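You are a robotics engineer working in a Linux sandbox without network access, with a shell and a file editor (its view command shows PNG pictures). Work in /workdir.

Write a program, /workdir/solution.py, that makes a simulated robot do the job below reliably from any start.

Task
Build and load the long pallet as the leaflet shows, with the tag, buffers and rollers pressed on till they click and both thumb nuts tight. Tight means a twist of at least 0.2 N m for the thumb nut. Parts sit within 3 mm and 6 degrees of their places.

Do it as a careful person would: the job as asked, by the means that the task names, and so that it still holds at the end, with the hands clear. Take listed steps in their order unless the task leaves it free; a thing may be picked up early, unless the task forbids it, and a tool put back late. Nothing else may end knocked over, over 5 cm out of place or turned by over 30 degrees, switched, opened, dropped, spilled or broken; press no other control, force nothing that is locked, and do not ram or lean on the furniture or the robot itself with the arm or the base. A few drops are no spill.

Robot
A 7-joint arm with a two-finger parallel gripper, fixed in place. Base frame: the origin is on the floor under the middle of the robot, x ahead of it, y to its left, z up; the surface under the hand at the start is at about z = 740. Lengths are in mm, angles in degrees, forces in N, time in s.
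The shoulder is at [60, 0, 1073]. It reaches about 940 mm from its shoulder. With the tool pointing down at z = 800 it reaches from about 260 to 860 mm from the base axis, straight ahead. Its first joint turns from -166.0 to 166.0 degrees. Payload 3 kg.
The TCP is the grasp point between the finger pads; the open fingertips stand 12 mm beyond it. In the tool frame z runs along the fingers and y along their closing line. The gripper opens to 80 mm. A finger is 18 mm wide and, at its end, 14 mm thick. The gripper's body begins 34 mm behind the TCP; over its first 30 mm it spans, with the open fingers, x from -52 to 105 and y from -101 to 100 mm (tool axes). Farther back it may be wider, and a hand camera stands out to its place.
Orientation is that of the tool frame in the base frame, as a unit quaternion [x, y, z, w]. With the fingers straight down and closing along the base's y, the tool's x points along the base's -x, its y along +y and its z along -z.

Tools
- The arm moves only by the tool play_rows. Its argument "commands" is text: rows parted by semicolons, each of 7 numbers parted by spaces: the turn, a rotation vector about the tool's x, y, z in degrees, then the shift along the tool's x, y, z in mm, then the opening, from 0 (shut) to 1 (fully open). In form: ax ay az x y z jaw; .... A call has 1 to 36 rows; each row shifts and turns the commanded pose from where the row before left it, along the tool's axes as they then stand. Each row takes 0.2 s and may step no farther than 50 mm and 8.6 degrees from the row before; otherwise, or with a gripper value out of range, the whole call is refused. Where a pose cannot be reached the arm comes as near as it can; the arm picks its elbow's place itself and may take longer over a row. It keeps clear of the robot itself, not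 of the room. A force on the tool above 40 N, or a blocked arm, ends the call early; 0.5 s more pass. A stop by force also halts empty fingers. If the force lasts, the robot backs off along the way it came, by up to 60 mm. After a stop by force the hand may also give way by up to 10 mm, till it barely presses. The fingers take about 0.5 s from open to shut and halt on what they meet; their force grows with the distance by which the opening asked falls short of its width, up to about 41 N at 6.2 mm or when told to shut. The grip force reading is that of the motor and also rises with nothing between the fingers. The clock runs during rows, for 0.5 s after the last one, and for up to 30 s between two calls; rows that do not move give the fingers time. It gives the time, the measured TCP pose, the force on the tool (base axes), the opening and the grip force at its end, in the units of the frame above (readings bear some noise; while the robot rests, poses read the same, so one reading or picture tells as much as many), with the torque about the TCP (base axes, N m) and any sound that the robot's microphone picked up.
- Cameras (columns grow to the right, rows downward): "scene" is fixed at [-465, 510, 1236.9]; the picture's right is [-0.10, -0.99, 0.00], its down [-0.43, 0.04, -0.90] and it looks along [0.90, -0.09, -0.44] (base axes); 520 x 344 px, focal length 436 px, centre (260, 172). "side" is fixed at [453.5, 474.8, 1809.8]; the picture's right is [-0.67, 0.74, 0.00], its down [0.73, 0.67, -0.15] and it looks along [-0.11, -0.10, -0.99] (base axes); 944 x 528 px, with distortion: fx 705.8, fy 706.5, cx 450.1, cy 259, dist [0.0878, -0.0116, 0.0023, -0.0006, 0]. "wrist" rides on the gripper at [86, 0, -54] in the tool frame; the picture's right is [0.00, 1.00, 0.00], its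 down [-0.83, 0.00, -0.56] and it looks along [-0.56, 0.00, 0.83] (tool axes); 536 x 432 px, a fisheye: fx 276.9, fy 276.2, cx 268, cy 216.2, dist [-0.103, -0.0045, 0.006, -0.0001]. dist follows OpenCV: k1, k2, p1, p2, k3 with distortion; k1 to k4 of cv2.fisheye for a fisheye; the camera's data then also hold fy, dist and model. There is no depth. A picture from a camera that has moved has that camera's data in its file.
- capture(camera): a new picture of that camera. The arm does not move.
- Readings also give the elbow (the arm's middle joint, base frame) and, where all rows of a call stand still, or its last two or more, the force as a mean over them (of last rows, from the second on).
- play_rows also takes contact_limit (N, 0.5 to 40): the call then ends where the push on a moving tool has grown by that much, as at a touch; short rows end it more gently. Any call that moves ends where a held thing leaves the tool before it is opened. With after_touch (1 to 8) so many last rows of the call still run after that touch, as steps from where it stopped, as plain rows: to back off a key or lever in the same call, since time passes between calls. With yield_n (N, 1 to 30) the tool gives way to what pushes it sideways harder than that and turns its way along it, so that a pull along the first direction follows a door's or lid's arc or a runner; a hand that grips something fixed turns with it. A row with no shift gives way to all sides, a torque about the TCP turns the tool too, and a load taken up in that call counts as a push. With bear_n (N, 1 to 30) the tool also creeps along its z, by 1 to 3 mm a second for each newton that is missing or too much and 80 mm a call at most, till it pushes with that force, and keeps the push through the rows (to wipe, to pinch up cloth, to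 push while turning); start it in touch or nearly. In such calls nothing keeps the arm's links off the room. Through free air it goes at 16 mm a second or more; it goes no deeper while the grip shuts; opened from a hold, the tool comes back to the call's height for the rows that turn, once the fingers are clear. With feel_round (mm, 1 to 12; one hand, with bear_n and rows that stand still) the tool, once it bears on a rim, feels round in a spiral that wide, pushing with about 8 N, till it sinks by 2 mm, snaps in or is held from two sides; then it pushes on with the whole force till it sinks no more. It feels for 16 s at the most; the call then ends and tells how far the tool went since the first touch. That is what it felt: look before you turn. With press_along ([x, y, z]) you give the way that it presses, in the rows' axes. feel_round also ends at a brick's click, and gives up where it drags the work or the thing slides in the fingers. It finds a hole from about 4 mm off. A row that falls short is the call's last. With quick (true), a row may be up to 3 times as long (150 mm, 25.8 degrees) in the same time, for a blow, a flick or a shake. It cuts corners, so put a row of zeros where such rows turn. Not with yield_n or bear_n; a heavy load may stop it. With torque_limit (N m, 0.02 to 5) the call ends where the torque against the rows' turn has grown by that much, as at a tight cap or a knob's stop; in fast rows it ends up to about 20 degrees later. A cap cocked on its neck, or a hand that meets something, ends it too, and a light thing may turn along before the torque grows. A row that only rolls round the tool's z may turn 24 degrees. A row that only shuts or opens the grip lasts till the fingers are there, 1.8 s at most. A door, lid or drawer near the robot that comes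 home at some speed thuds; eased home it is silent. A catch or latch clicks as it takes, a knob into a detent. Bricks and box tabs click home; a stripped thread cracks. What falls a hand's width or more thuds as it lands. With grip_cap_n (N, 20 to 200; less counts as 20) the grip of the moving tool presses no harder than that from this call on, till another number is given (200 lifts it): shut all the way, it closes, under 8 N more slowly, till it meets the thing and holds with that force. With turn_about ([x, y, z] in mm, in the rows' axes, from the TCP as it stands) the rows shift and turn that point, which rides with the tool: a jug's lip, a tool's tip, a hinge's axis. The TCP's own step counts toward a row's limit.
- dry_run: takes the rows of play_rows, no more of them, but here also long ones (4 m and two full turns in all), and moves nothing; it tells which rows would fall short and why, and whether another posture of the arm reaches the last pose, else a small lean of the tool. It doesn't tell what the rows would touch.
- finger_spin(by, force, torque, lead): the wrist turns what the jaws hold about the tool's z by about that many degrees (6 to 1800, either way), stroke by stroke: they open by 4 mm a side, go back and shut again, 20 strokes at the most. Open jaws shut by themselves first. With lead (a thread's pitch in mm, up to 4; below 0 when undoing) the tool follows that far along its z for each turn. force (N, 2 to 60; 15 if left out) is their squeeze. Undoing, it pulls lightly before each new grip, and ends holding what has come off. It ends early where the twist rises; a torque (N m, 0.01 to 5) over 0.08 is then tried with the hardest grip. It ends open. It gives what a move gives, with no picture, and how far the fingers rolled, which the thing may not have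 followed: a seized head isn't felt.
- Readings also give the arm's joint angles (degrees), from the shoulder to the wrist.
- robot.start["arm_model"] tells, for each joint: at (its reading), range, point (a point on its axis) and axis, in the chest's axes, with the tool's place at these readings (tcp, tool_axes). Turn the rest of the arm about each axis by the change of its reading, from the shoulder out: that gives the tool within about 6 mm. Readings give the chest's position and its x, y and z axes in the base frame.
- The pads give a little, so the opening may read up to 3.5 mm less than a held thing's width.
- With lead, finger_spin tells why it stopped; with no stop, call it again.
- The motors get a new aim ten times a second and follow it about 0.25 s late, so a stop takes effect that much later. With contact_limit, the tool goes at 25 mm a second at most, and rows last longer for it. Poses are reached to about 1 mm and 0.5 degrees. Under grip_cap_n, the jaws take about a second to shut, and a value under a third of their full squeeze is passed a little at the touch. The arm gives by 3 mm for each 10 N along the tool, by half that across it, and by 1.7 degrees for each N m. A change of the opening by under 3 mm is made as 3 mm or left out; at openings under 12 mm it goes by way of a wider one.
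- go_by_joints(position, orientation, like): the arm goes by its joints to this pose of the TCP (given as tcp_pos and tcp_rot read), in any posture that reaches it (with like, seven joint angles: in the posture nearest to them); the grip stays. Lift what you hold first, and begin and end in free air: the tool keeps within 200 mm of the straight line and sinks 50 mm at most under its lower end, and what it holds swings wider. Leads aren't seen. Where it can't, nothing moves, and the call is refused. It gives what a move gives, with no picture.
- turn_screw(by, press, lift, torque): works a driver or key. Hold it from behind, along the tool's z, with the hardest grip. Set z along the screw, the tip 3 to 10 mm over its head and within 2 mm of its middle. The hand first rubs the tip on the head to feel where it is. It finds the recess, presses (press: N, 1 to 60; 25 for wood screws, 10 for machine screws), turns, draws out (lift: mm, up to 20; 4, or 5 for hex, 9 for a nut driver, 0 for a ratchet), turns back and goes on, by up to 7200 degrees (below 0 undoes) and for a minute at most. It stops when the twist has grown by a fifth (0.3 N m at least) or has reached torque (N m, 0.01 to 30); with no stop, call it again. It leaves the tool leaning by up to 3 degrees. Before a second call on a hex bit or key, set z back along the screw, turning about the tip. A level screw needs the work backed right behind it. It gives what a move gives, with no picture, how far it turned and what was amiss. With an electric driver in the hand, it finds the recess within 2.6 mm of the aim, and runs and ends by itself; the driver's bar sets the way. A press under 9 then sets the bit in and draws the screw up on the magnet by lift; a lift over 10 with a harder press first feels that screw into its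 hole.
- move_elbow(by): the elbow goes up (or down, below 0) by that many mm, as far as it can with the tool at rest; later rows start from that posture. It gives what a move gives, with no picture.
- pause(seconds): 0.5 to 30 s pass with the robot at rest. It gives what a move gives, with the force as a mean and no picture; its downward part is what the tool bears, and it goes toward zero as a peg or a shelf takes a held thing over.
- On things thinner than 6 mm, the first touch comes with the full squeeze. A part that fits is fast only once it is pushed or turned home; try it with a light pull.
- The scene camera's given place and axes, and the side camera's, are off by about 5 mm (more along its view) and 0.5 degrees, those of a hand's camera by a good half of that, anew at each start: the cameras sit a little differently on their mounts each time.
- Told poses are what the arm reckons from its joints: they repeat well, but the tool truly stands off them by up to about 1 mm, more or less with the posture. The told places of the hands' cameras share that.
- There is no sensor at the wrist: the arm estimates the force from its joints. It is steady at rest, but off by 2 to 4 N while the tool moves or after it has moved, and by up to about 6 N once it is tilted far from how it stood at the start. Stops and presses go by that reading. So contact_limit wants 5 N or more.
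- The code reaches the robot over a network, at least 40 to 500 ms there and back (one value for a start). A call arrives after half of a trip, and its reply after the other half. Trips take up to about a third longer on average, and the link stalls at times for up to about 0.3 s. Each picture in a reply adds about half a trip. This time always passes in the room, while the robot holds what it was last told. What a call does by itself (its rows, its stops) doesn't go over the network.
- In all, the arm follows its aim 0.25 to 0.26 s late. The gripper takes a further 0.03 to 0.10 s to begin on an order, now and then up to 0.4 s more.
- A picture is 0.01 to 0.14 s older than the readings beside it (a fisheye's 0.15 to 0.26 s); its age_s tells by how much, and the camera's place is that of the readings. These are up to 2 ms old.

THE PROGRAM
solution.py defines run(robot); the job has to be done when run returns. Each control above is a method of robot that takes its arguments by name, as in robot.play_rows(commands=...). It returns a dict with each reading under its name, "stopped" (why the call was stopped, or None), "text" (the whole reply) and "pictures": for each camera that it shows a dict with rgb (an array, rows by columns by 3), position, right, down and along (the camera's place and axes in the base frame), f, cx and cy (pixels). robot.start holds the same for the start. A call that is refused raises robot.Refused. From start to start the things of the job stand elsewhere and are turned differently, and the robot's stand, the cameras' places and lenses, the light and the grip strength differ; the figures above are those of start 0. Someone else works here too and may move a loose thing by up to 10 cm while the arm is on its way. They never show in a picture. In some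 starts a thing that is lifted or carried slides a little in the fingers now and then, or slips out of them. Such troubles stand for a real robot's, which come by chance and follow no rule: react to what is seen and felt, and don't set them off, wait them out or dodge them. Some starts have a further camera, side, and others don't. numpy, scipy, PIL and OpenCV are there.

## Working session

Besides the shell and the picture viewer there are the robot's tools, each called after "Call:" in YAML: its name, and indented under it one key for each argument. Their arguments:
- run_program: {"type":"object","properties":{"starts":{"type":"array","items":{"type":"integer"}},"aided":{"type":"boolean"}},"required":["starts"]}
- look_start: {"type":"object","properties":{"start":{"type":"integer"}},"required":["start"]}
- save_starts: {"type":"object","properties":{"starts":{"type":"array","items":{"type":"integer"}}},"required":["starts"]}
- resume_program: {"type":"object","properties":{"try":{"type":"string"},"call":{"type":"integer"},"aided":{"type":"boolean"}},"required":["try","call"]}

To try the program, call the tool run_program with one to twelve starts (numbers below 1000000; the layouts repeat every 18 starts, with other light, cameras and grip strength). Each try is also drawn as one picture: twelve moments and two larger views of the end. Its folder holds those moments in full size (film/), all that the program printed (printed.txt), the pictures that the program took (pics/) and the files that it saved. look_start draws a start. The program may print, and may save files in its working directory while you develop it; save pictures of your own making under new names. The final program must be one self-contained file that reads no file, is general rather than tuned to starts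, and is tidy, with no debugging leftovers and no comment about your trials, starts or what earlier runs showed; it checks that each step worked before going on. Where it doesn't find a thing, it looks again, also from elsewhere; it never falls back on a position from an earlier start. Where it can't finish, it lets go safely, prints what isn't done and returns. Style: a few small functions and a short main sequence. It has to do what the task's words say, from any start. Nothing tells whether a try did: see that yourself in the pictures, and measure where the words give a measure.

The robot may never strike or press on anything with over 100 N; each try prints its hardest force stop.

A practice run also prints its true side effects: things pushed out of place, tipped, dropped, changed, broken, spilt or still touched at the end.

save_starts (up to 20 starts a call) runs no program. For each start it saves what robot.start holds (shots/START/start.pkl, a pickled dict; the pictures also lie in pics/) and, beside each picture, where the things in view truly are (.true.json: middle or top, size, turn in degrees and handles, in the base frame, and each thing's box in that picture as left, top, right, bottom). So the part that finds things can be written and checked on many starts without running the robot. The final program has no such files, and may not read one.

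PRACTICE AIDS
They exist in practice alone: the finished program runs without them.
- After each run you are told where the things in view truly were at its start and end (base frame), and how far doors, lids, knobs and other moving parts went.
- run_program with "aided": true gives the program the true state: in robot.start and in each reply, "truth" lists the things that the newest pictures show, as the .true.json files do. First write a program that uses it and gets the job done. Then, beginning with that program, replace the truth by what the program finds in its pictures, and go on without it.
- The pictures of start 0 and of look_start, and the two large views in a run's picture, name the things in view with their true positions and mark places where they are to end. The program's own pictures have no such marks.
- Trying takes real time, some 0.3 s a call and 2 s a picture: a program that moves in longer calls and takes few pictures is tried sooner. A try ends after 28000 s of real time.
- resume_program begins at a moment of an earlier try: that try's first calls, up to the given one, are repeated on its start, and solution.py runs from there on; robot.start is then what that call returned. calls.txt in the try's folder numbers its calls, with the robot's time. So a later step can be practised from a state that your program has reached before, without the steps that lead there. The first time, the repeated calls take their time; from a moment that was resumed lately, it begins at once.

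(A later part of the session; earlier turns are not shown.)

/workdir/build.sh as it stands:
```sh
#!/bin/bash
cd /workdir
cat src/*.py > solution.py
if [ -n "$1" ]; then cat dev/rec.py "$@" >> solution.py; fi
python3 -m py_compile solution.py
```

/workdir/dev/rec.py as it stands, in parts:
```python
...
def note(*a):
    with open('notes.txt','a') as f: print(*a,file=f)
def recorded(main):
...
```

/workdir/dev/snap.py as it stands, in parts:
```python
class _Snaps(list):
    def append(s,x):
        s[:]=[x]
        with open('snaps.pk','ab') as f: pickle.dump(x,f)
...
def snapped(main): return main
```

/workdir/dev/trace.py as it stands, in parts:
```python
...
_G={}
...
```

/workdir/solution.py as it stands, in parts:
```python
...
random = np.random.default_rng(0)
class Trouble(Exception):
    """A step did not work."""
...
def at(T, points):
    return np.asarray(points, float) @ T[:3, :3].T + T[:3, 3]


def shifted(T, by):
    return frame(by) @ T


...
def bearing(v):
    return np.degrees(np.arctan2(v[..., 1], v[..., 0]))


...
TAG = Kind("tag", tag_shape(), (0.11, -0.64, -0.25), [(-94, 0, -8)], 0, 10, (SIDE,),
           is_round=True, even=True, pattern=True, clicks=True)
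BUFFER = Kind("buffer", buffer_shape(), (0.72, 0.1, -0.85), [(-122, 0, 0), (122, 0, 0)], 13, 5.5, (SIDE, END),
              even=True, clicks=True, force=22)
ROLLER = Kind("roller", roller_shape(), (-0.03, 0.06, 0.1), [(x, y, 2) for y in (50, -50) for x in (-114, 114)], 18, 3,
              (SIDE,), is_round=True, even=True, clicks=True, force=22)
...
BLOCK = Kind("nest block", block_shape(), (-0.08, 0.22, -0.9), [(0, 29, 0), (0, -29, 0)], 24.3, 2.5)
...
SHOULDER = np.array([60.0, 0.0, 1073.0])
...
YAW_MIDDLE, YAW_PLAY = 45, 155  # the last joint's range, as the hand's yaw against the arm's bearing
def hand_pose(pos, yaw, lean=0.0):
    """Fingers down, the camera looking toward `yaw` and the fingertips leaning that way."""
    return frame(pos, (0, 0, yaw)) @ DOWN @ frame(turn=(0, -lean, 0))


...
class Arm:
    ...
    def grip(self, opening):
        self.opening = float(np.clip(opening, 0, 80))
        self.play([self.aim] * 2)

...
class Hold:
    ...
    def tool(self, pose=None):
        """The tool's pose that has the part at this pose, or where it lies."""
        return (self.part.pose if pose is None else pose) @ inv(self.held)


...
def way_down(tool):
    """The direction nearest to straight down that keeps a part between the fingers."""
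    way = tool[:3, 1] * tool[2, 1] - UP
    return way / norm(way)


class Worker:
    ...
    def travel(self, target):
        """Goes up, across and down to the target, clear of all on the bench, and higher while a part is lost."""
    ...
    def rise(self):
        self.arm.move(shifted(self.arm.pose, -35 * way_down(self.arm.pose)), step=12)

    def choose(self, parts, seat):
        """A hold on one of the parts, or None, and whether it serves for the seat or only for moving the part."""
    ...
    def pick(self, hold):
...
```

```bash
cd /workdir; cat src/40_arm.py src/60_plan.py
```

```text
# ---------------------------------------------------------------- the arm

SHOULDER = np.array([60.0, 0.0, 1073.0])
DOWN = frame(turn=(0, 180, 0))  # fingers down, the hand's camera looking toward +x
YAW_MIDDLE, YAW_PLAY = 45, 155  # the last joint's range, as the hand's yaw against the arm's bearing


def hand_pose(pos, yaw, lean=0.0):
    """Fingers down, the camera looking toward `yaw` and the fingertips leaning that way."""
    return frame(pos, (0, 0, yaw)) @ DOWN @ frame(turn=(0, -lean, 0))


def wrist_from_shoulder(T):
    return T[..., :3, 3] - 207 * T[..., :3, 2] - SHOULDER


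def slack(T):
    """How much farther the arm could stretch at these tool poses."""
    way = wrist_from_shoulder(T)
    along = (way * T[..., :3, 2]).sum(-1)
    return 719 - np.hypot(along, np.sqrt((way * way).sum(-1) - along ** 2) - 88)


def wound(T):
    """How far these tool poses turn the last joint from the middle of its range."""
    M = T @ DOWN
    yaw = np.degrees(np.arctan2(M[..., 1, 0] - M[..., 0, 1], M[..., 0, 0] + M[..., 1, 1]))
    return (yaw - bearing(T[..., :3, 3] - SHOULDER) - YAW_MIDDLE + 180) % 360 - 180


def lean_of(T):
    return np.degrees(np.arccos(np.clip(-T[..., 2, 2], -1, 1)))


def nearest_in_reach(T, spare=12.0):
    """The pose itself, or one moved toward the robot till the arm reaches it."""
    inward = (SHOULDER - T[:3, 3]) * (1, 1, 0)
    while slack(T) < spare:
        T = shifted(T, 2 * inward / norm(inward))
    return T


def between(A, B, step=45.0, turn_step=8.2):
    """Poses from A to B, each one row from the last, that keep the last joint within its range."""
    yaw_a, yaw_b = (wound(T) + YAW_MIDDLE + bearing(T[:3, 3] - SHOULDER) for T in (A, B))
    lean_a, lean_b = turn_of(spin(-yaw_a) @ A @ DOWN), turn_of(spin(-yaw_b) @ B @ DOWN)
    turn = abs(yaw_b - yaw_a) + norm(lean_b - lean_a)
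    count = max(1, int(np.ceil(max(norm(B[:3, 3] - A[:3, 3]) / step, turn / turn_step))))
    return [frame(A[:3, 3] + f * (B - A)[:3, 3], (0, 0, yaw_a + f * (yaw_b - yaw_a)))
            @ frame(turn=lean_a + f * (lean_b - lean_a)) @ DOWN for f in np.arange(1, count + 1) / count]


def route(A, B, step=45.0):
    """As `between`, but bent toward the robot where the arm would have to stretch farther than at either end."""
    poses, spare = [A], np.clip(min(slack(A), slack(B)) - 0.1, 2, 20)
    for P in between(A, B, step):
        poses += between(poses[-1], nearest_in_reach(P, spare), 49, 8.5)
    return poses[1:]


class Arm:
    """Keeps the commanded pose (`aim`) and turns poses into rows."""

    def __init__(self, robot):
        self.robot = robot
        self.clicks = 0
        self.read(robot.start)
        self.aim = self.pose
        self.opening = min(self.width, 80.0)
        self.correction = np.eye(4)
        self.mount = inv(self.pose) @ View(robot.start["pictures"]["wrist"]).told

    def read(self, reply):
        self.pose = frame(reply["tcp_pos"], Rotation.from_quat(reply["tcp_rot"]).as_rotvec(degrees=True))
        self.width = reply["gripper_width"]
        self.clicks += any(sound in str(reply.get("heard")) for sound in ("snap", "click"))
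        return reply.get("stopped")

    def rows(self, poses):
        steps = [inv(A) @ B for A, B in zip([self.aim, *poses], poses)]
        return "; ".join(" ".join(f"{v:.4f}" for v in (*turn_of(S), *S[:3, 3], self.opening / 80)) for S in steps)

    def play(self, poses, **options):
        """Runs through the poses. Returns why the arm was stopped, or None."""
        for start in range(0, len(poses), 36):
            batch = poses[start:start + 36]
            stop = self.read(self.robot.play_rows(commands=self.rows(batch), **options))
            self.aim = self.pose if stop or "bear_n" in options else batch[-1]
            if stop and "left the tool" in stop:
                raise Trouble("the part slipped out of the fingers")
            if stop:
                return stop
        return None

    def move(self, *targets, step=45.0):
        """Goes through free air from target to target, with a short rest at each, and makes sure that it arrives."""
        for stages in (targets, targets[-1:]):
            poses = [self.aim]
            for T in stages:
                poses += route(poses[-1], T, step)
                poses.append(poses[-1])
            stop = self.play(poses[1:])
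            if not stop and self.miss() > 2.5:
                stop = self.play([self.aim] * 3)
            if not stop and self.miss() <= 2.5:
                return
            self.aim = self.pose
            if stop:
                break
        raise Trouble(f"the arm did not get through ({stop or 'it fell short'})")

    def miss(self):
        """How far the hand is from its aim, with a degree counting as a millimetre."""
        return max(norm((self.aim - self.pose)[:3, 3]), norm(turn_of(inv(self.aim) @ self.pose)))

    def push(self, by, force, step=2.5):
        """Shifts the hand till it meets that force. Tells whether it did."""
        return self.play(between(self.aim, shifted(self.aim, by), step), contact_limit=force) is not None

    def feel(self, width, force):
        """Feels round for the way down, then pushes on with that force."""
        self.play([self.aim] * 3, bear_n=force, feel_round=width, press_along=list(-self.aim[2, :3]))

    def draw(self, by, force):
        """Shifts the hand while it bears down with that force."""
        poses = between(self.aim, shifted(self.aim, by), 3)
        self.play([self.aim] * 3 + poses, bear_n=force, press_along=list(-self.aim[2, :3]))

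    def centre(self, target, axis):
        """Shifts the hand till its measured position lies on the line through the target along the axis."""
        for _ in range(3):
            miss = (target - self.pose)[:3, 3]
            miss -= axis * (miss @ axis)
            if norm(miss) < 0.35:
                return
            self.move(shifted(self.aim, miss))

    def grip(self, opening):
        self.opening = float(np.clip(opening, 0, 80))
        self.play([self.aim] * 2)

    def roll(self, by, step, **options):
        """Turns the hand about the fingers' direction. Returns as `play` does."""
        return self.play([self.aim @ spin(a) for a in np.linspace(0, by, int(abs(by) / step) + 2)[1:]], **options)

    def screw(self, by):
        """Turns the nut between the fingers, stroke by stroke. Returns how far they rolled and whether it resisted."""
        reply = self.robot.finger_spin(by=by, force=20, torque=NUT_TWIST, lead=THREAD_PITCH * np.sign(by))
        stop = self.read(reply)
        self.aim, self.opening = self.pose, self.width
        if by < 0:
            self.grip(self.width + 10)
        self.roll(-YAW_MIDDLE - reply["joint angles"][6], 20)
        return abs(reply["fingers rolled"]), stop is not None

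    def reaches(self, *targets):
        """Asks the robot whether it can go through these poses."""
        poses = [self.aim]
        for T in targets:
            poses += route(poses[-1], T)[::-3][::-1]
        return "would fall short" not in self.robot.dry_run(commands=self.rows(poses[1:]))

    def look(self):
        view = View(self.robot.capture(camera="wrist")["pictures"]["wrist"], self.correction)
        view.tool = view.told @ inv(self.mount)
        view.covers = [(finger_shape(self.width, 1.5), view.tool)]
        return view


# ---------------------------------------------------------------- planning how to take and set a part

PLAYS, PLAY_COSTS = np.array([14, 8, 4.5]), (0, 1, 3)  # how much wider than the part the fingers come down
TIP_HEIGHTS = (1, 2.5, 6, 9.5, 14, 19.5)  # of the fingertips over the lowest point of a part
RELEASE = 5.0  # how far they open to let go
LEANS = np.array([hand_pose((0, 0, 0), 0, lean) for lean in range(-50, 51, 5)])  # with which a part may be set down
HAND_FEET = np.array([at(T, HAND)[:, 2].min() for T in LEANS])


@dataclass(eq=False)
class Hold:
    """A way to hold a part."""
    part: Part
    held: np.ndarray  # the part's pose in the tool's frame
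    width: float
    cost: float
    sense: int = 1  # -1 where the fingers press outward
    grazes: bool = False  # the fingertips come so low that they have to feel for the ground
    opening: float = 80.0

    def tool(self, pose=None):
        """The tool's pose that has the part at this pose, or where it lies."""
        return (self.part.pose if pose is None else pose) @ inv(self.held)


@lru_cache(None)
def finger_skin(opening):
    return finger_shape(opening).skin(5)


def pose_costs(poses, opening, terrain, finger_terrain):
    """How awkward each tool pose is; infinite where the arm doesn't reach it or the hand would touch something."""
    spare, turn = slack(poses), YAW_PLAY - np.abs(wound(poses))
    cost = np.maximum(25 - spare, 0) / 8 + np.maximum(40 - turn, 0) / 20 + (lean_of(poses) / 20) ** 2
    cost[(spare < 7) | (turn < 5) | (norm(wrist_from_shoulder(poses)[:, :2], axis=1) < 260)] = np.inf
    fingers = finger_skin(round(opening))
    for heights, points, least, easy in ((finger_terrain.near, fingers, 0.5, 0), (terrain.wide, HAND, 3, 15),
                                         (finger_terrain.wide, fingers, -99, 0)):
        able = np.isfinite(cost)
        room = terrain.room(heights, poses[able], points)
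        cost[able] += np.where(room < least, np.inf, np.clip(easy - room, 0, 12) / 6)
    return cost


def grip_frames(part, for_seat):
    """Poses fixed in the part whose y is a line that the fingers may close on, and the height of its waist in each."""
    kind, level = part.kind, (part.turned_over() if part.kind.flips and part.pose[2, 2] < 0 else part).pose
    if kind.is_round:
        level = level @ spin(bearing(level[2, :2]))
    frames = [(level @ spin(azimuth), kind.waist) for azimuth in range(0, 360, 15 if kind.is_round else 90)]
    ends = [level @ spin(azimuth) @ frame(kind.shape.middle(), END) for azimuth in range(0, 360, 90)]
    end = max(ends, key=lambda pose: pose[2, 2])
    return frames if for_seat or kind.is_long() else frames + [(end, 0), (end @ spin(180), 0)]


def grasp_for(core, pitch, floors):
    """The tool's pose on the middle of some lines of points in a part, but with the fingertips over the floors.

    Also tells how many points of a line then lie between the pads.
    """
    grasp = frame(core.mean((0, 1)), (0, pitch, 0)) @ DOWN
    for up, height in floors * 2:
        grasp[:3, 3] += up * max(0, height - (at(grasp, [(-9, 0, FINGERTIP), (9, 0, FINGERTIP)]) @ up).min())
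    x, _, z = at(inv(grasp), core).T
    return grasp, np.sum((np.abs(x) < 9) & (-7 < z) & (z < FINGERTIP - 0.3), axis=0).max()


def holds(part, for_seat):
    """All ways to hold the part, to fit it or just to set it down."""
    kind = part.kind
    for pose, waist in grip_frames(part, for_seat):
        corners, up = at(inv(pose) @ part.pose, kind.shape.corners()), pose[2, :3] * (1, 0, 1)
        (length, width, _), foot, top = np.ptp(corners, axis=0).round(), corners[:, 2].min(), corners[:, 2].max()
        if width > 50 or norm(up) < 0.92:
            continue
        up, upright = up / norm(up), bearing(up[[2, 0]])
        span = 8 * int((length / 72 if for_seat else length / 16 - 1.5) * kind.is_long())
        for pitch, offset in product(np.arange(-60, 61, 5) + 5 * round(upright / 5), range(-span, span + 1, 8)):
            if for_seat and abs(pitch) > kind.most_lean():
                continue
            lines = offset + np.array([-1.5, 1.5]) * (not kind.is_round)
            core, last = grid(lines, [0], np.arange(foot + waist + 0.5, top))[:, 0], None
            floor = (UP, foot + (kind.tip if for_seat else 2.5))
            if abs(pitch) > 110:
                floor = (np.sign(np.sin(np.radians(pitch))) * np.eye(3)[0], 2.5 - length / 2)
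            for height in TIP_HEIGHTS[int(np.ptp(corners @ up) > 12):]:
                floors = [(up, (corners @ up).min() + height)] + [floor] * int(for_seat or not 75 < abs(pitch) <= 110)
                grasp, bite = grasp_for(core, pitch, floors)
                if bite >= 5 and not np.array_equal(grasp, last):
                    cost = max(10 - bite, 0) / 2 + abs(offset) / 12 + max(18 - length, 0) / 4 * (not kind.is_round)
                    yield Hold(part, inv(pose @ grasp) @ part.pose, width, cost, grazes=height < 2)
                last = grasp


def nest_holds(block):
    """Ways to hold a block from within its nest, for where there is no room or reach to grip it across."""
    for yaw, lean in product((90, -90), range(-45, 46, 5)):
        grasp = hand_pose((0, 0, 0), yaw, lean)
        tips = at(grasp, [(-9, 0, FINGERTIP), (9, 0, FINGERTIP)])
        lowest = tips[:, 2].min()
        grasp[:3, 3] = 0, -tips[tips[:, 2] < lowest + 4, 1].mean(), NEST_FLOOR + 1.5 - lowest
        yield Hold(block, inv(grasp), 61, 0, sense=-1, grazes=True)


def pickable(ways, now, terrain, finger_terrain):
    """Those of the holds that the hand can take, with what that costs."""
    found = []
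    for width, sense in {(hold.width, hold.sense) for hold in ways}:
        alike = [hold for hold in ways if (hold.width, hold.sense) == (width, sense)]
        poses, openings = np.array([hold.tool() for hold in alike]), width + sense * PLAYS
        costs = np.array([pose_costs(poses, opening, terrain, finger_terrain) for opening in openings]).T + PLAY_COSTS
        found += [replace(hold, cost=hold.cost + c.min() + turn / 120, opening=openings[c.argmin()])
                  for hold, c, turn in zip(alike, costs, np.abs(wound(poses) - wound(now)))]
    return [hold for hold in found if hold.cost < np.inf]


def seat_poses(hold, seat, terrain):
    """The tool poses that have the held part on that seat, and their costs."""
    poses = np.array([hold.tool(terrain.pallet @ frame(seat) @ turn) for turn in hold.part.kind.turns()])
    lean = lean_of(poses)
    return poses, np.where(lean < hold.part.kind.most_lean() + 12, (lean / 15) ** 2, np.inf)


def rest_costs(hold):
    """For each of the LEANS, how bad it is to set the held part down so. Upright is best and upside down worst."""
    kind, up = hold.part.kind, (LEANS @ hold.held)[:, 2, :3]
    sideways = norm(up[:, :2], axis=1) if kind.is_round else np.abs(up[:, :2]).max(1)
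    askew = np.degrees(np.arccos(np.maximum(np.abs(up[:, 2]), sideways).clip(max=1)))
    side = np.where(sideways > np.abs(up[:, 2]), 1, 2 * (up[:, 2] < 0) * (not kind.flips))
    if kind.stand:
        costs = np.where(askew < np.choose(side, (5, 28, 0)), askew / 2, np.inf)
    else:
        costs = np.where(askew < 28, askew / 2 + 40 * side, np.inf)
    foot = (up @ kind.shape.corners().T).min(1) + (LEANS @ hold.held)[:, 2, 3]
    return np.where(HAND_FEET > foot + 3, costs + (lean_of(LEANS) / 20) ** 2, np.inf)


def spare_poses(hold, terrain):
    """Tool poses that set the held part on a free spot, and their costs."""
    shape, costs = hold.part.kind.shape, rest_costs(hold)
    spots = grid(np.arange(-320, 321, 20), np.arange(-150, 31, 15), [BOARD_TOP]).reshape(-1, 3)
    spots = spots[norm((at(terrain.pallet, spots) - SHOULDER)[:, :2], axis=1) < 770]
    all_poses, all_costs = np.zeros((0, 4, 4)), np.zeros(0)
    for k, yaw in product(np.argsort(costs)[:3], range(0, 360, 30)):
        if costs[k] < np.inf:
            tool = spin(yaw) @ LEANS[k]
            points = at(tool @ hold.held, np.vstack([shape.edges[::5, :3], shape.corners()]))
            tool[:3, 3] = -np.r_[at(tool @ hold.held, shape.middle())[:2], points[:, 2].min()]
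            clear = terrain.under(terrain.clear, spots[:, None, :2] + points[:, :2] + tool[:2, 3] - terrain.CORNER)
            clear = clear.min(1)
            poses = terrain.pallet @ np.array([shifted(tool, spot) for spot in spots[clear > 8]]).reshape(-1, 4, 4)
            way = norm(poses[:, :3, 3] - hold.part.middle(), axis=1)
            all_poses = np.vstack([all_poses, poses])
            all_costs = np.r_[all_costs, costs[k] + np.maximum(30 - clear[clear > 8], 0) / 5 + way / 100]
    best = np.argsort(all_costs)[:400]
    return all_poses[best], all_costs[best]


def goals(hold, seat, now, terrain):
    """Costs and tool poses for putting the held part on the seat or, with no seat, on a free spot; the best first."""
    poses, costs = seat_poses(hold, seat, terrain) if seat else spare_poses(hold, terrain)
    costs = costs + pose_costs(poses, hold.width + RELEASE, terrain, terrain) + np.abs(wound(poses) - wound(now)) / 120
    return [(costs[k], poses[k]) for k in np.argsort(costs) if costs[k] < np.inf]


def ranked_holds(bench, part, seat, now):
    """The holds that the hand can take, each with the least that a plan with it costs; the best first."""
    ways = list(holds(part, seat is not None))
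    if part.kind is BLOCK and seat is None and part.tilt() < 25:
        ways += nest_holds(part)
    ways = pickable(ways, now, bench.terrain(), bench.terrain(without=part))
    bounds = [(hold.cost + (0 if seat else rest_costs(hold).min()), hold) for hold in ways]
    return sorted((pair for pair in bounds if pair[0] < np.inf), key=first)


def plans(bench, part, seat, now):
    """A few good ways to bring the part to the seat or to a free spot, as (cost, hold, goal of the tool)."""
    around, found = bench.terrain(without=part), []
    for bound, hold in ranked_holds(bench, part, seat, now):
        if len(found) > 5 and (seat is None or bound > min(map(first, found))):
            break
        found += [(hold.cost + cost, hold, goal) for cost, goal in goals(hold, seat, hold.tool(), around)[:1]]
    return found


def spare_goal(bench, hold, seat, now):
    """The tool's pose for setting the held part down, if it can be, where it is easy to take for the seat."""
    options = []
    for cost, goal in goals(hold, None, now, bench.terrain()):
        if len(options) < 16 and all(hold.part.kind.shape.apart(goal, other) > 25 for _, other in options):
            part = replace(hold.part, pose=goal @ hold.held)
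            part.pose = bench.settled(part)
            onward = [c for c, _, _ in plans(bench, part, seat, goal)]
            onward = onward or [c + 30 for c, _ in ranked_holds(bench, part, None, goal)]
            options.append((cost + min(onward, default=200), goal))
    return min(options, key=first, default=(0, None))[1]


def touches(part, points, way):
    """Where the shut fingertips may go to move the part that way: on its top, or behind it.

    Gives what that costs, the place and the height over it from which they come down.
    """
    top = points[points[:, 2] > points[:, 2].max() - 1].mean(0)
    lane = points[np.abs((points - part.middle()) @ np.cross(way, UP)) < 14]
    behind = part.middle() + (((lane - part.middle()) @ way).min() - 16) * way
    behind[2] = max(lane[:, 2].max() - 8, lane[:, 2].min() + 2)
    return [(15, top + ahead * way, 10) for ahead in (-4, 0, 5)] + [(0, behind, 16)]


def drags(bench, part, now):
    """Ways to move the part aside with the shut fingers, as (cost, the tool's pose to come down from, shift)."""
    terrain, around, points = bench.terrain(), bench.terrain(without=part), at(part.pose, part.kind.shape.skin(3))
    for way in np.c_[disc(2, n=12), np.zeros(12)]:
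        steps = np.outer(range(0, 37, 6), way)
        moved = replace(part, pose=shifted(part.pose, steps[-1]))
        onward = min(map(first, ranked_holds(bench, moved, None, now)), default=100 + 25 * way @ part.pose[:3, 2])
        blocked = around.room(around.near, map(frame, steps[1:]), points).min() < -2
        tried = sum(norm(spot - part.middle()) < 12 and np.allclose(shift, steps[-1]) for spot, shift in bench.dragged)
        for cost, place, height in touches(part, points, way):
            poses = np.array([hand_pose(place + FINGERTIP * UP, *a) for a in product(range(0, 360, 30), (0, 15))])
            costs = np.max([pose_costs(shifted(poses, step), 0, terrain, around) for step in steps], axis=0)
            cost += costs.min() + onward + 60 * blocked + 45 * tried
            yield cost, shifted(poses[costs.argmin()], height * UP), steps[-1]
```

```bash
cd /workdir; cat src/20_shapes.py; sed -n 1,60p src/10_geometry.py
```

```text
# ---------------------------------------------------------------- the kit

PLATE_SIZE = (260, 132)
BOARD_SIZE, BOARD_MIDDLE = (700, 270), (0, -35)  # the kit board under the pallet, in the pallet's frame
BOARD_TOP, TABLE_TOP = -17.2, -25.2
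BOARD_TINT, TABLE_TINT = (0, 0, -0.1), (-0.24, 0.23, -0.4)
LEAFLET_SIZE, LEAFLET_LEAN = (420, 297), 25
NEST_FLOOR = 12.0  # of a block, on which the strips lie and the nuts bear
THREAD_PITCH = 1.25
NUT_TWIST, NUT_PROOF = 0.3, 0.22  # N m: with which a nut is run down, and which it then has to bear
FINGERTIP = 11.7


def pallet_shape():
    """The plate, with the origin in the middle of its top and y toward its back."""
    s = Shape(3).prism(rect(*PLATE_SIZE), -12, 0, foot=False, sides=False)
    s.mark(disc(21, -94), 0).mark(rect(30, 12, 40, -58), 0).prism(rect(25.2, 11.2, -40, -60), 0, 9)
    for j in (-1, 1):
        s.mark(disc(8.5, -62, 29 * j, 16), 0).prism(disc(7.8, 62, 29 * j, 16), 0, 24.3, foot=False)
        for i in (-1, 1):
            s.prism(disc(6.6, 114 * i, 50 * j, 16), 0, 18, foot=False)
            s.prism(disc(13.7, 114 * i, 50 * j, 16), 0, 1.8, foot=False, sides=False)
            s.prism(disc(3.8, 122 * i, 10 * j, 12), 0, 13, foot=False)
    return s


def tag_shape():
    return Shape(1.5).lathe((20, 0), (20, 20), (18.6, 20.7)).mark(disc(13), 20.7).mark(disc(11), 20.7)


def buffer_shape():
    return Shape().prism(rect(16, 36), 0, 18).bore(5.5, 18, 0, 10).bore(5.5, 18, 0, -10)


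def roller_shape():
    return Shape(1.5).lathe((22, 0), (22, 14)).bore(8, 14)


def flag_shape():
    arc = [(9.5 * np.cos(a), 30 + 9.5 * np.sin(a)) for a in np.linspace(0, np.pi, 13)]
    return Shape(1.5).prism(np.array([(-9.5, 0), (9.5, 0), *arc]), -2.5, 2.5, frame(turn=(90, 0, 0)))


def dowel_shape():
    return Shape(1.5).lathe((6.2, 0), (8, 0.9), (8, 33.1), (6.2, 34), n=16)


def block_shape():
    s = Shape(3).prism(rect(150, 38), 0, NEST_FLOOR).bore(8.6, NEST_FLOOR, 62).bore(8.6, NEST_FLOOR, -62)
    for i in (-1, 1):
        s.prism(rect(95, 2.8, 0, 17.1 * i), NEST_FLOOR, 16, foot=False, sides=False)
        s.prism(rect(2.8, 31.4, 46.1 * i), NEST_FLOOR, 16, sides=False)
    return s


def nut_shape():
    return Shape(1.5).lathe((16, 0), (16, 6)).lathe((26, 6), (26, 16)).bore(8.4, 16)


def strip_shape():
    s = Shape().prism(rect(88, 30), 0, 16)
    for terminal in np.arange(12) - 5.5:
        s.mark(rect(4.6, 7, 7.2 * terminal), 15.5)
    return s


def finger_shape(width, grow=0.0):
    """Both fingers in the tool frame, at this opening."""
    s = Shape(4)
    for side in (frame(turn=(0, -90, 0)), spin(180) @ frame(turn=(0, -90, 0))):
        tip = np.array([(-7.0, 0), (FINGERTIP, 0), (FINGERTIP, 14.3), (-7, 14.3)])
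        shank = np.array([(-36.0, 12), (-23, 12), (-7, 5), (-7, 14.3), (-23, 26), (-36, 26)])
        for outline in (tip, shank):
            s.prism(outline + (0, width / 2), -9 - grow, 9 + grow, side)
    return s


def hand_shape():
    """The gripper's body, its camera and the flange, in the tool frame."""
    s = Shape(6).prism(rect(41, 202), -100, -34).prism(disc(88), -260, -100).prism(disc(56, -43, -43), -138, -103)
    camera = np.array([(30.0, -94), (86, -86), (105, -64), (95, -46), (30, -84)])
    s.prism(rect(22, 34, -41), -82, -40).prism(camera, -17, 17, frame(turn=(90, 0, 0)))
    return s.prism(disc(125), -270, -160)


@dataclass(eq=False)
class Kind:
    """A kind of part. Its frame has the origin in the middle of its foot, and z up as it is fitted."""
    name: str
    shape: Shape
    tint: tuple  # redness, blueness and brightness against the board's colour
    seats: list  # its places on the pallet
    mouth: float  # the height of its foot over the pallet at which it begins to go on or in
    tip: float  # how far the fingertips keep above its foot
    rests: tuple = ()  # turns that lay it on its other sides
    is_round: bool = False
    even: bool = False  # its outline is the same either way up
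    pattern: bool = False  # its top has a pattern and its foot has none
    flips: bool = False  # it may be fitted either way up
    clicks: bool = False
    force: float = 8.0  # with which it is pushed on while it is held
    stand: Shape = None  # the holder that it comes in
    waist: float = 0.0  # the height from which on it has its full width

    def is_long(self):
        return self.shape.size()[0] > 50

    def most_lean(self):
        """How far the hand may lean while it fits the part. One that can't be stood up on the board needs more."""
        return 70 if self.stand else 25

    def allowance(self):
        """How far above its seat it may stop under a light push, and yet be on its way in."""
        return 3 if self.clicks else 1.5

    def turns(self):
        """The turns that leave it looking the same."""
        spins = [spin(a) for a in range(0, 360, 15 if self.is_round else 180)]
        return spins + [self.shape.flip() @ S for S in spins if self.flips]


PALLET, HAND = pallet_shape(), hand_shape().skin(14)
BOARD = Shape(1000).prism(rect(*BOARD_SIZE, *BOARD_MIDDLE), TABLE_TOP, BOARD_TOP)
SIDE, END, OVER = (0, 90, 0), (90, 0, 0), (0, 180, 0)
TAG = Kind("tag", tag_shape(), (0.11, -0.64, -0.25), [(-94, 0, -8)], 0, 10, (SIDE,),
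           is_round=True, even=True, pattern=True, clicks=True)
BUFFER = Kind("buffer", buffer_shape(), (0.72, 0.1, -0.85), [(-122, 0, 0), (122, 0, 0)], 13, 5.5, (SIDE, END),
              even=True, clicks=True, force=22)
ROLLER = Kind("roller", roller_shape(), (-0.03, 0.06, 0.1), [(x, y, 2) for y in (50, -50) for x in (-114, 114)], 18, 3,
              (SIDE,), is_round=True, even=True, clicks=True, force=22)
FLAG = Kind("flag", flag_shape(), (-0.08, 0.2, -0.7), [(-40, -60, 0)], 9, 14, (END, SIDE),
            stand=Shape().prism(rect(26, 12), 0, 9))
DOWEL = Kind("dowel", dowel_shape(), (-0.04, 0.12, -0.45), [(-62, 29, -10), (-62, -29, -10)], 0, 18, (SIDE,),
             is_round=True, even=True, flips=True, stand=Shape().lathe((18, 0), (18, 15)))
BLOCK = Kind("nest block", block_shape(), (-0.08, 0.22, -0.9), [(0, 29, 0), (0, -29, 0)], 24.3, 2.5)
NUT = Kind("thumb nut", nut_shape(), (0.13, -0.38, -0.4), [(62, 29, 20.5), (62, -29, 20.5)], 24.3, 7.5,
           (SIDE, OVER, (0, 50, 0)), is_round=True, waist=6)
BLUE = Kind("blue strip", strip_shape(), (-0.33, 0.45, -0.7), [(0, 29, NEST_FLOOR)], 16, 7.5, even=True, pattern=True)
ORANGE = replace(BLUE, name="orange strip", tint=(0.38, -0.19, -0.55), seats=[(0, -29, NEST_FLOOR)])
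STEPS = (TAG, BUFFER, ROLLER, FLAG, DOWEL, BLOCK, NUT, BLUE, ORANGE)
"""Builds and loads the long pallet, guided by edge models fitted to wrist pictures.

Lengths are in mm and angles in degrees. Poses are 4x4 matrices, in the base frame unless said.
"""
from collections import Counter
from contextlib import suppress
from dataclasses import dataclass, replace
from functools import lru_cache
from itertools import product

import cv2
import numpy as np
from numpy.linalg import inv, norm
from scipy.spatial.transform import Rotation

UP = np.array([0.0, 0.0, 1.0])
random = np.random.default_rng(0)


class Trouble(Exception):
    """A step did not work."""


# ---------------------------------------------------------------- geometry

def frame(pos=(0, 0, 0), turn=(0, 0, 0)):
    """The pose with this position and rotation vector."""
    T = np.eye(4)
    T[:3, :3] = cv2.Rodrigues(np.radians(np.asarray(turn, float)))[0]
    T[:3, 3] = pos
    return T


def spin(angle):
    return frame(turn=(0, 0, angle))


def at(T, points):
    return np.asarray(points, float) @ T[:3, :3].T + T[:3, 3]


def shifted(T, by):
    return frame(by) @ T


def turn_of(T):
    return Rotation.from_matrix(T[:3, :3]).as_rotvec(degrees=True)


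def bearing(v):
    return np.degrees(np.arctan2(v[..., 1], v[..., 0]))


def angle_between(a, b):
    return np.degrees(np.arctan2(norm(np.cross(a, b)), np.dot(a, b)))


def first(pair):
    return pair[0]
```

```bash
cd /workdir; cat dev/layout.py | head -20; cat > dev/knock.py <<'EOF'

_to_do=to_do
def to_do(worker): return [(k,s) for k,s in _to_do(worker) if k not in (TAG,BUFFER,ROLLER)]
_att=attempt
def attempt(w,kind,seat):
    if kind is BLOCK and not _G.get('knocked'):
        _G['knocked']=1;b=w.bench;rng=np.random.default_rng(int(abs(b.pallet[:3,3].sum())*1e4))
        victim=[p for p in b.parts if p.seat and p.kind.stand][rng.integers(3)]
        keep=list(b.parts);loose=replace(victim,seat=None);b.parts.remove(victim);b.parts.append(loose)
        hold,_=w.choose([loose],victim.seat);w.arm.opening=hold.opening
        w.travel(shifted(hold.tool(),-22*way_down(hold.tool())));w.pick(hold);w.rise()
        yaw=bearing(b.pallet[:3,3]-SHOULDER)+YAW_MIDDLE
        w.travel(hand_pose(at(b.pallet,(rng.uniform(-40,40),rng.uniform(-45,30),50)),yaw,30));w.arm.grip(50);w.hold=None
        b.parts[:]=keep;note('DROP knocked',victim.kind.name,victim.seat);raise Trouble('knocked')
    _att(w,kind,seat)
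def tighten(worker,nut): return True
run=snapped(recorded(run))
EOF
./build.sh dev/snap.py dev/trace.py dev/knock.py && echo ok; cat dev/st.sh
```

```text
_LAY={0: [(99, 564), (187, 680), (211, 442), (279, 689), (410, 245), (490, 251), (643, 115), (682, 350)], 1: [(97, 605), (188, 487), (264, 674), (315, 725), (460, 318), (530, 273), (678, 198), (708, 361)], 2: [(53, 634), (179, 661), (193, 745), (244, 795), (414, 322), (499, 452), (638, 295), (651, 432)], 3: [(-1, 641), (110, 661), (158, 709), (209, 760), (383, 310), (532, 482), (537, 165), (631, 365)], 4: [(180, 732), (181, 591), (228, 780), (279, 831), (470, 326), (511, 248), (587, 564), (694, 402)], 5: [(127, 641), (252, 559), (339, 729), (367, 777), (490, 317), (562, 279), (566, 213), (690, 190)], 6: [(91, 627), (169, 551), (193, 745), (255, 794), (411, 310), (437, 354), (456, 238), (627, 209)], 7: [(-50, 640), (50, 501), (87, 709), (138, 760), (330, 279), (407, 392), (516, 254), (547, 327)], 8: [(81, 681), (158, 539), (228, 709), (279, 760), (435, 327), (491, 279), (557, 191), (679, 399)], 9: [(211, 690), (288, 543), (330, 689), (385, 795), (431, 441), (530, 418), (712, 200), (754, 405)], 10: [(86, 763), (177, 629), (228, 780), (279, 831), (351, 472), (468, 413), (635, 253), (657, 456)], 11: [(251, 590), (295, 394), (301, 529), (350, 689), (455, 281), (497, 255), (729, 237), (742, 297)], 12: [(223, 521), (251, 590), (299, 639), (350, 689), (517, 282), (558, 237), (670, 300), (714, 101)], 13: [(251, 661), (291, 460), (328, 707), (374, 764), (499, 358), (534, 310), (566, 193), (764, 351)], 14: [(136, 678), (246, 624), (299, 780), (350, 831), (581, 375), (696, 475), (714, 368), (773, 456)], 15: [(177, 623), (272, 549), (334, 674), (385, 725), (519, 339), (593, 149), (617, 271), (774, 301)], 16: [(100, 776), (112, 569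), (131, 487), (209, 760), (269, 385), (415, 209), (421, 279), (573, 149)], 17: [(246, 629), (267, 518), (299, 709), (350, 760), (523, 318), (562, 279), (735, 351), (763, 200)]}
def layout_of(robot):
    P=np.array([t['centre'][:2] for t in robot.start['truth'] if any(k in t['name'] for k in ('block','nut','strip','buffer'))])
    return min(_LAY,key=lambda i:norm(P[:,None]-np.array(_LAY[i]),axis=2).min(1).sum())
ok
#!/bin/bash
cd /workdir; python3 dev/story.py $1 $2 $3 "${4:-DONE|GAVE|IDENT|DROP|ASTRAY|TROUBLE|PALLET|NOWAY|DRAG|SET}" | sed 's/!line_up//g; s/\.[0-9]\?\([] ]\)/\1/g; s/cost [0-9]* //g; s/wound -\?[0-9]* //g; s/approach there was no room to grip it/noroom/g; s/ at \[/ [/g; s/thumb //g; s/nest //g' | tr '\n' ' ' | sed 's/[0-9]* DONE /\n+/g' | tr '\n' ' '; echo
```

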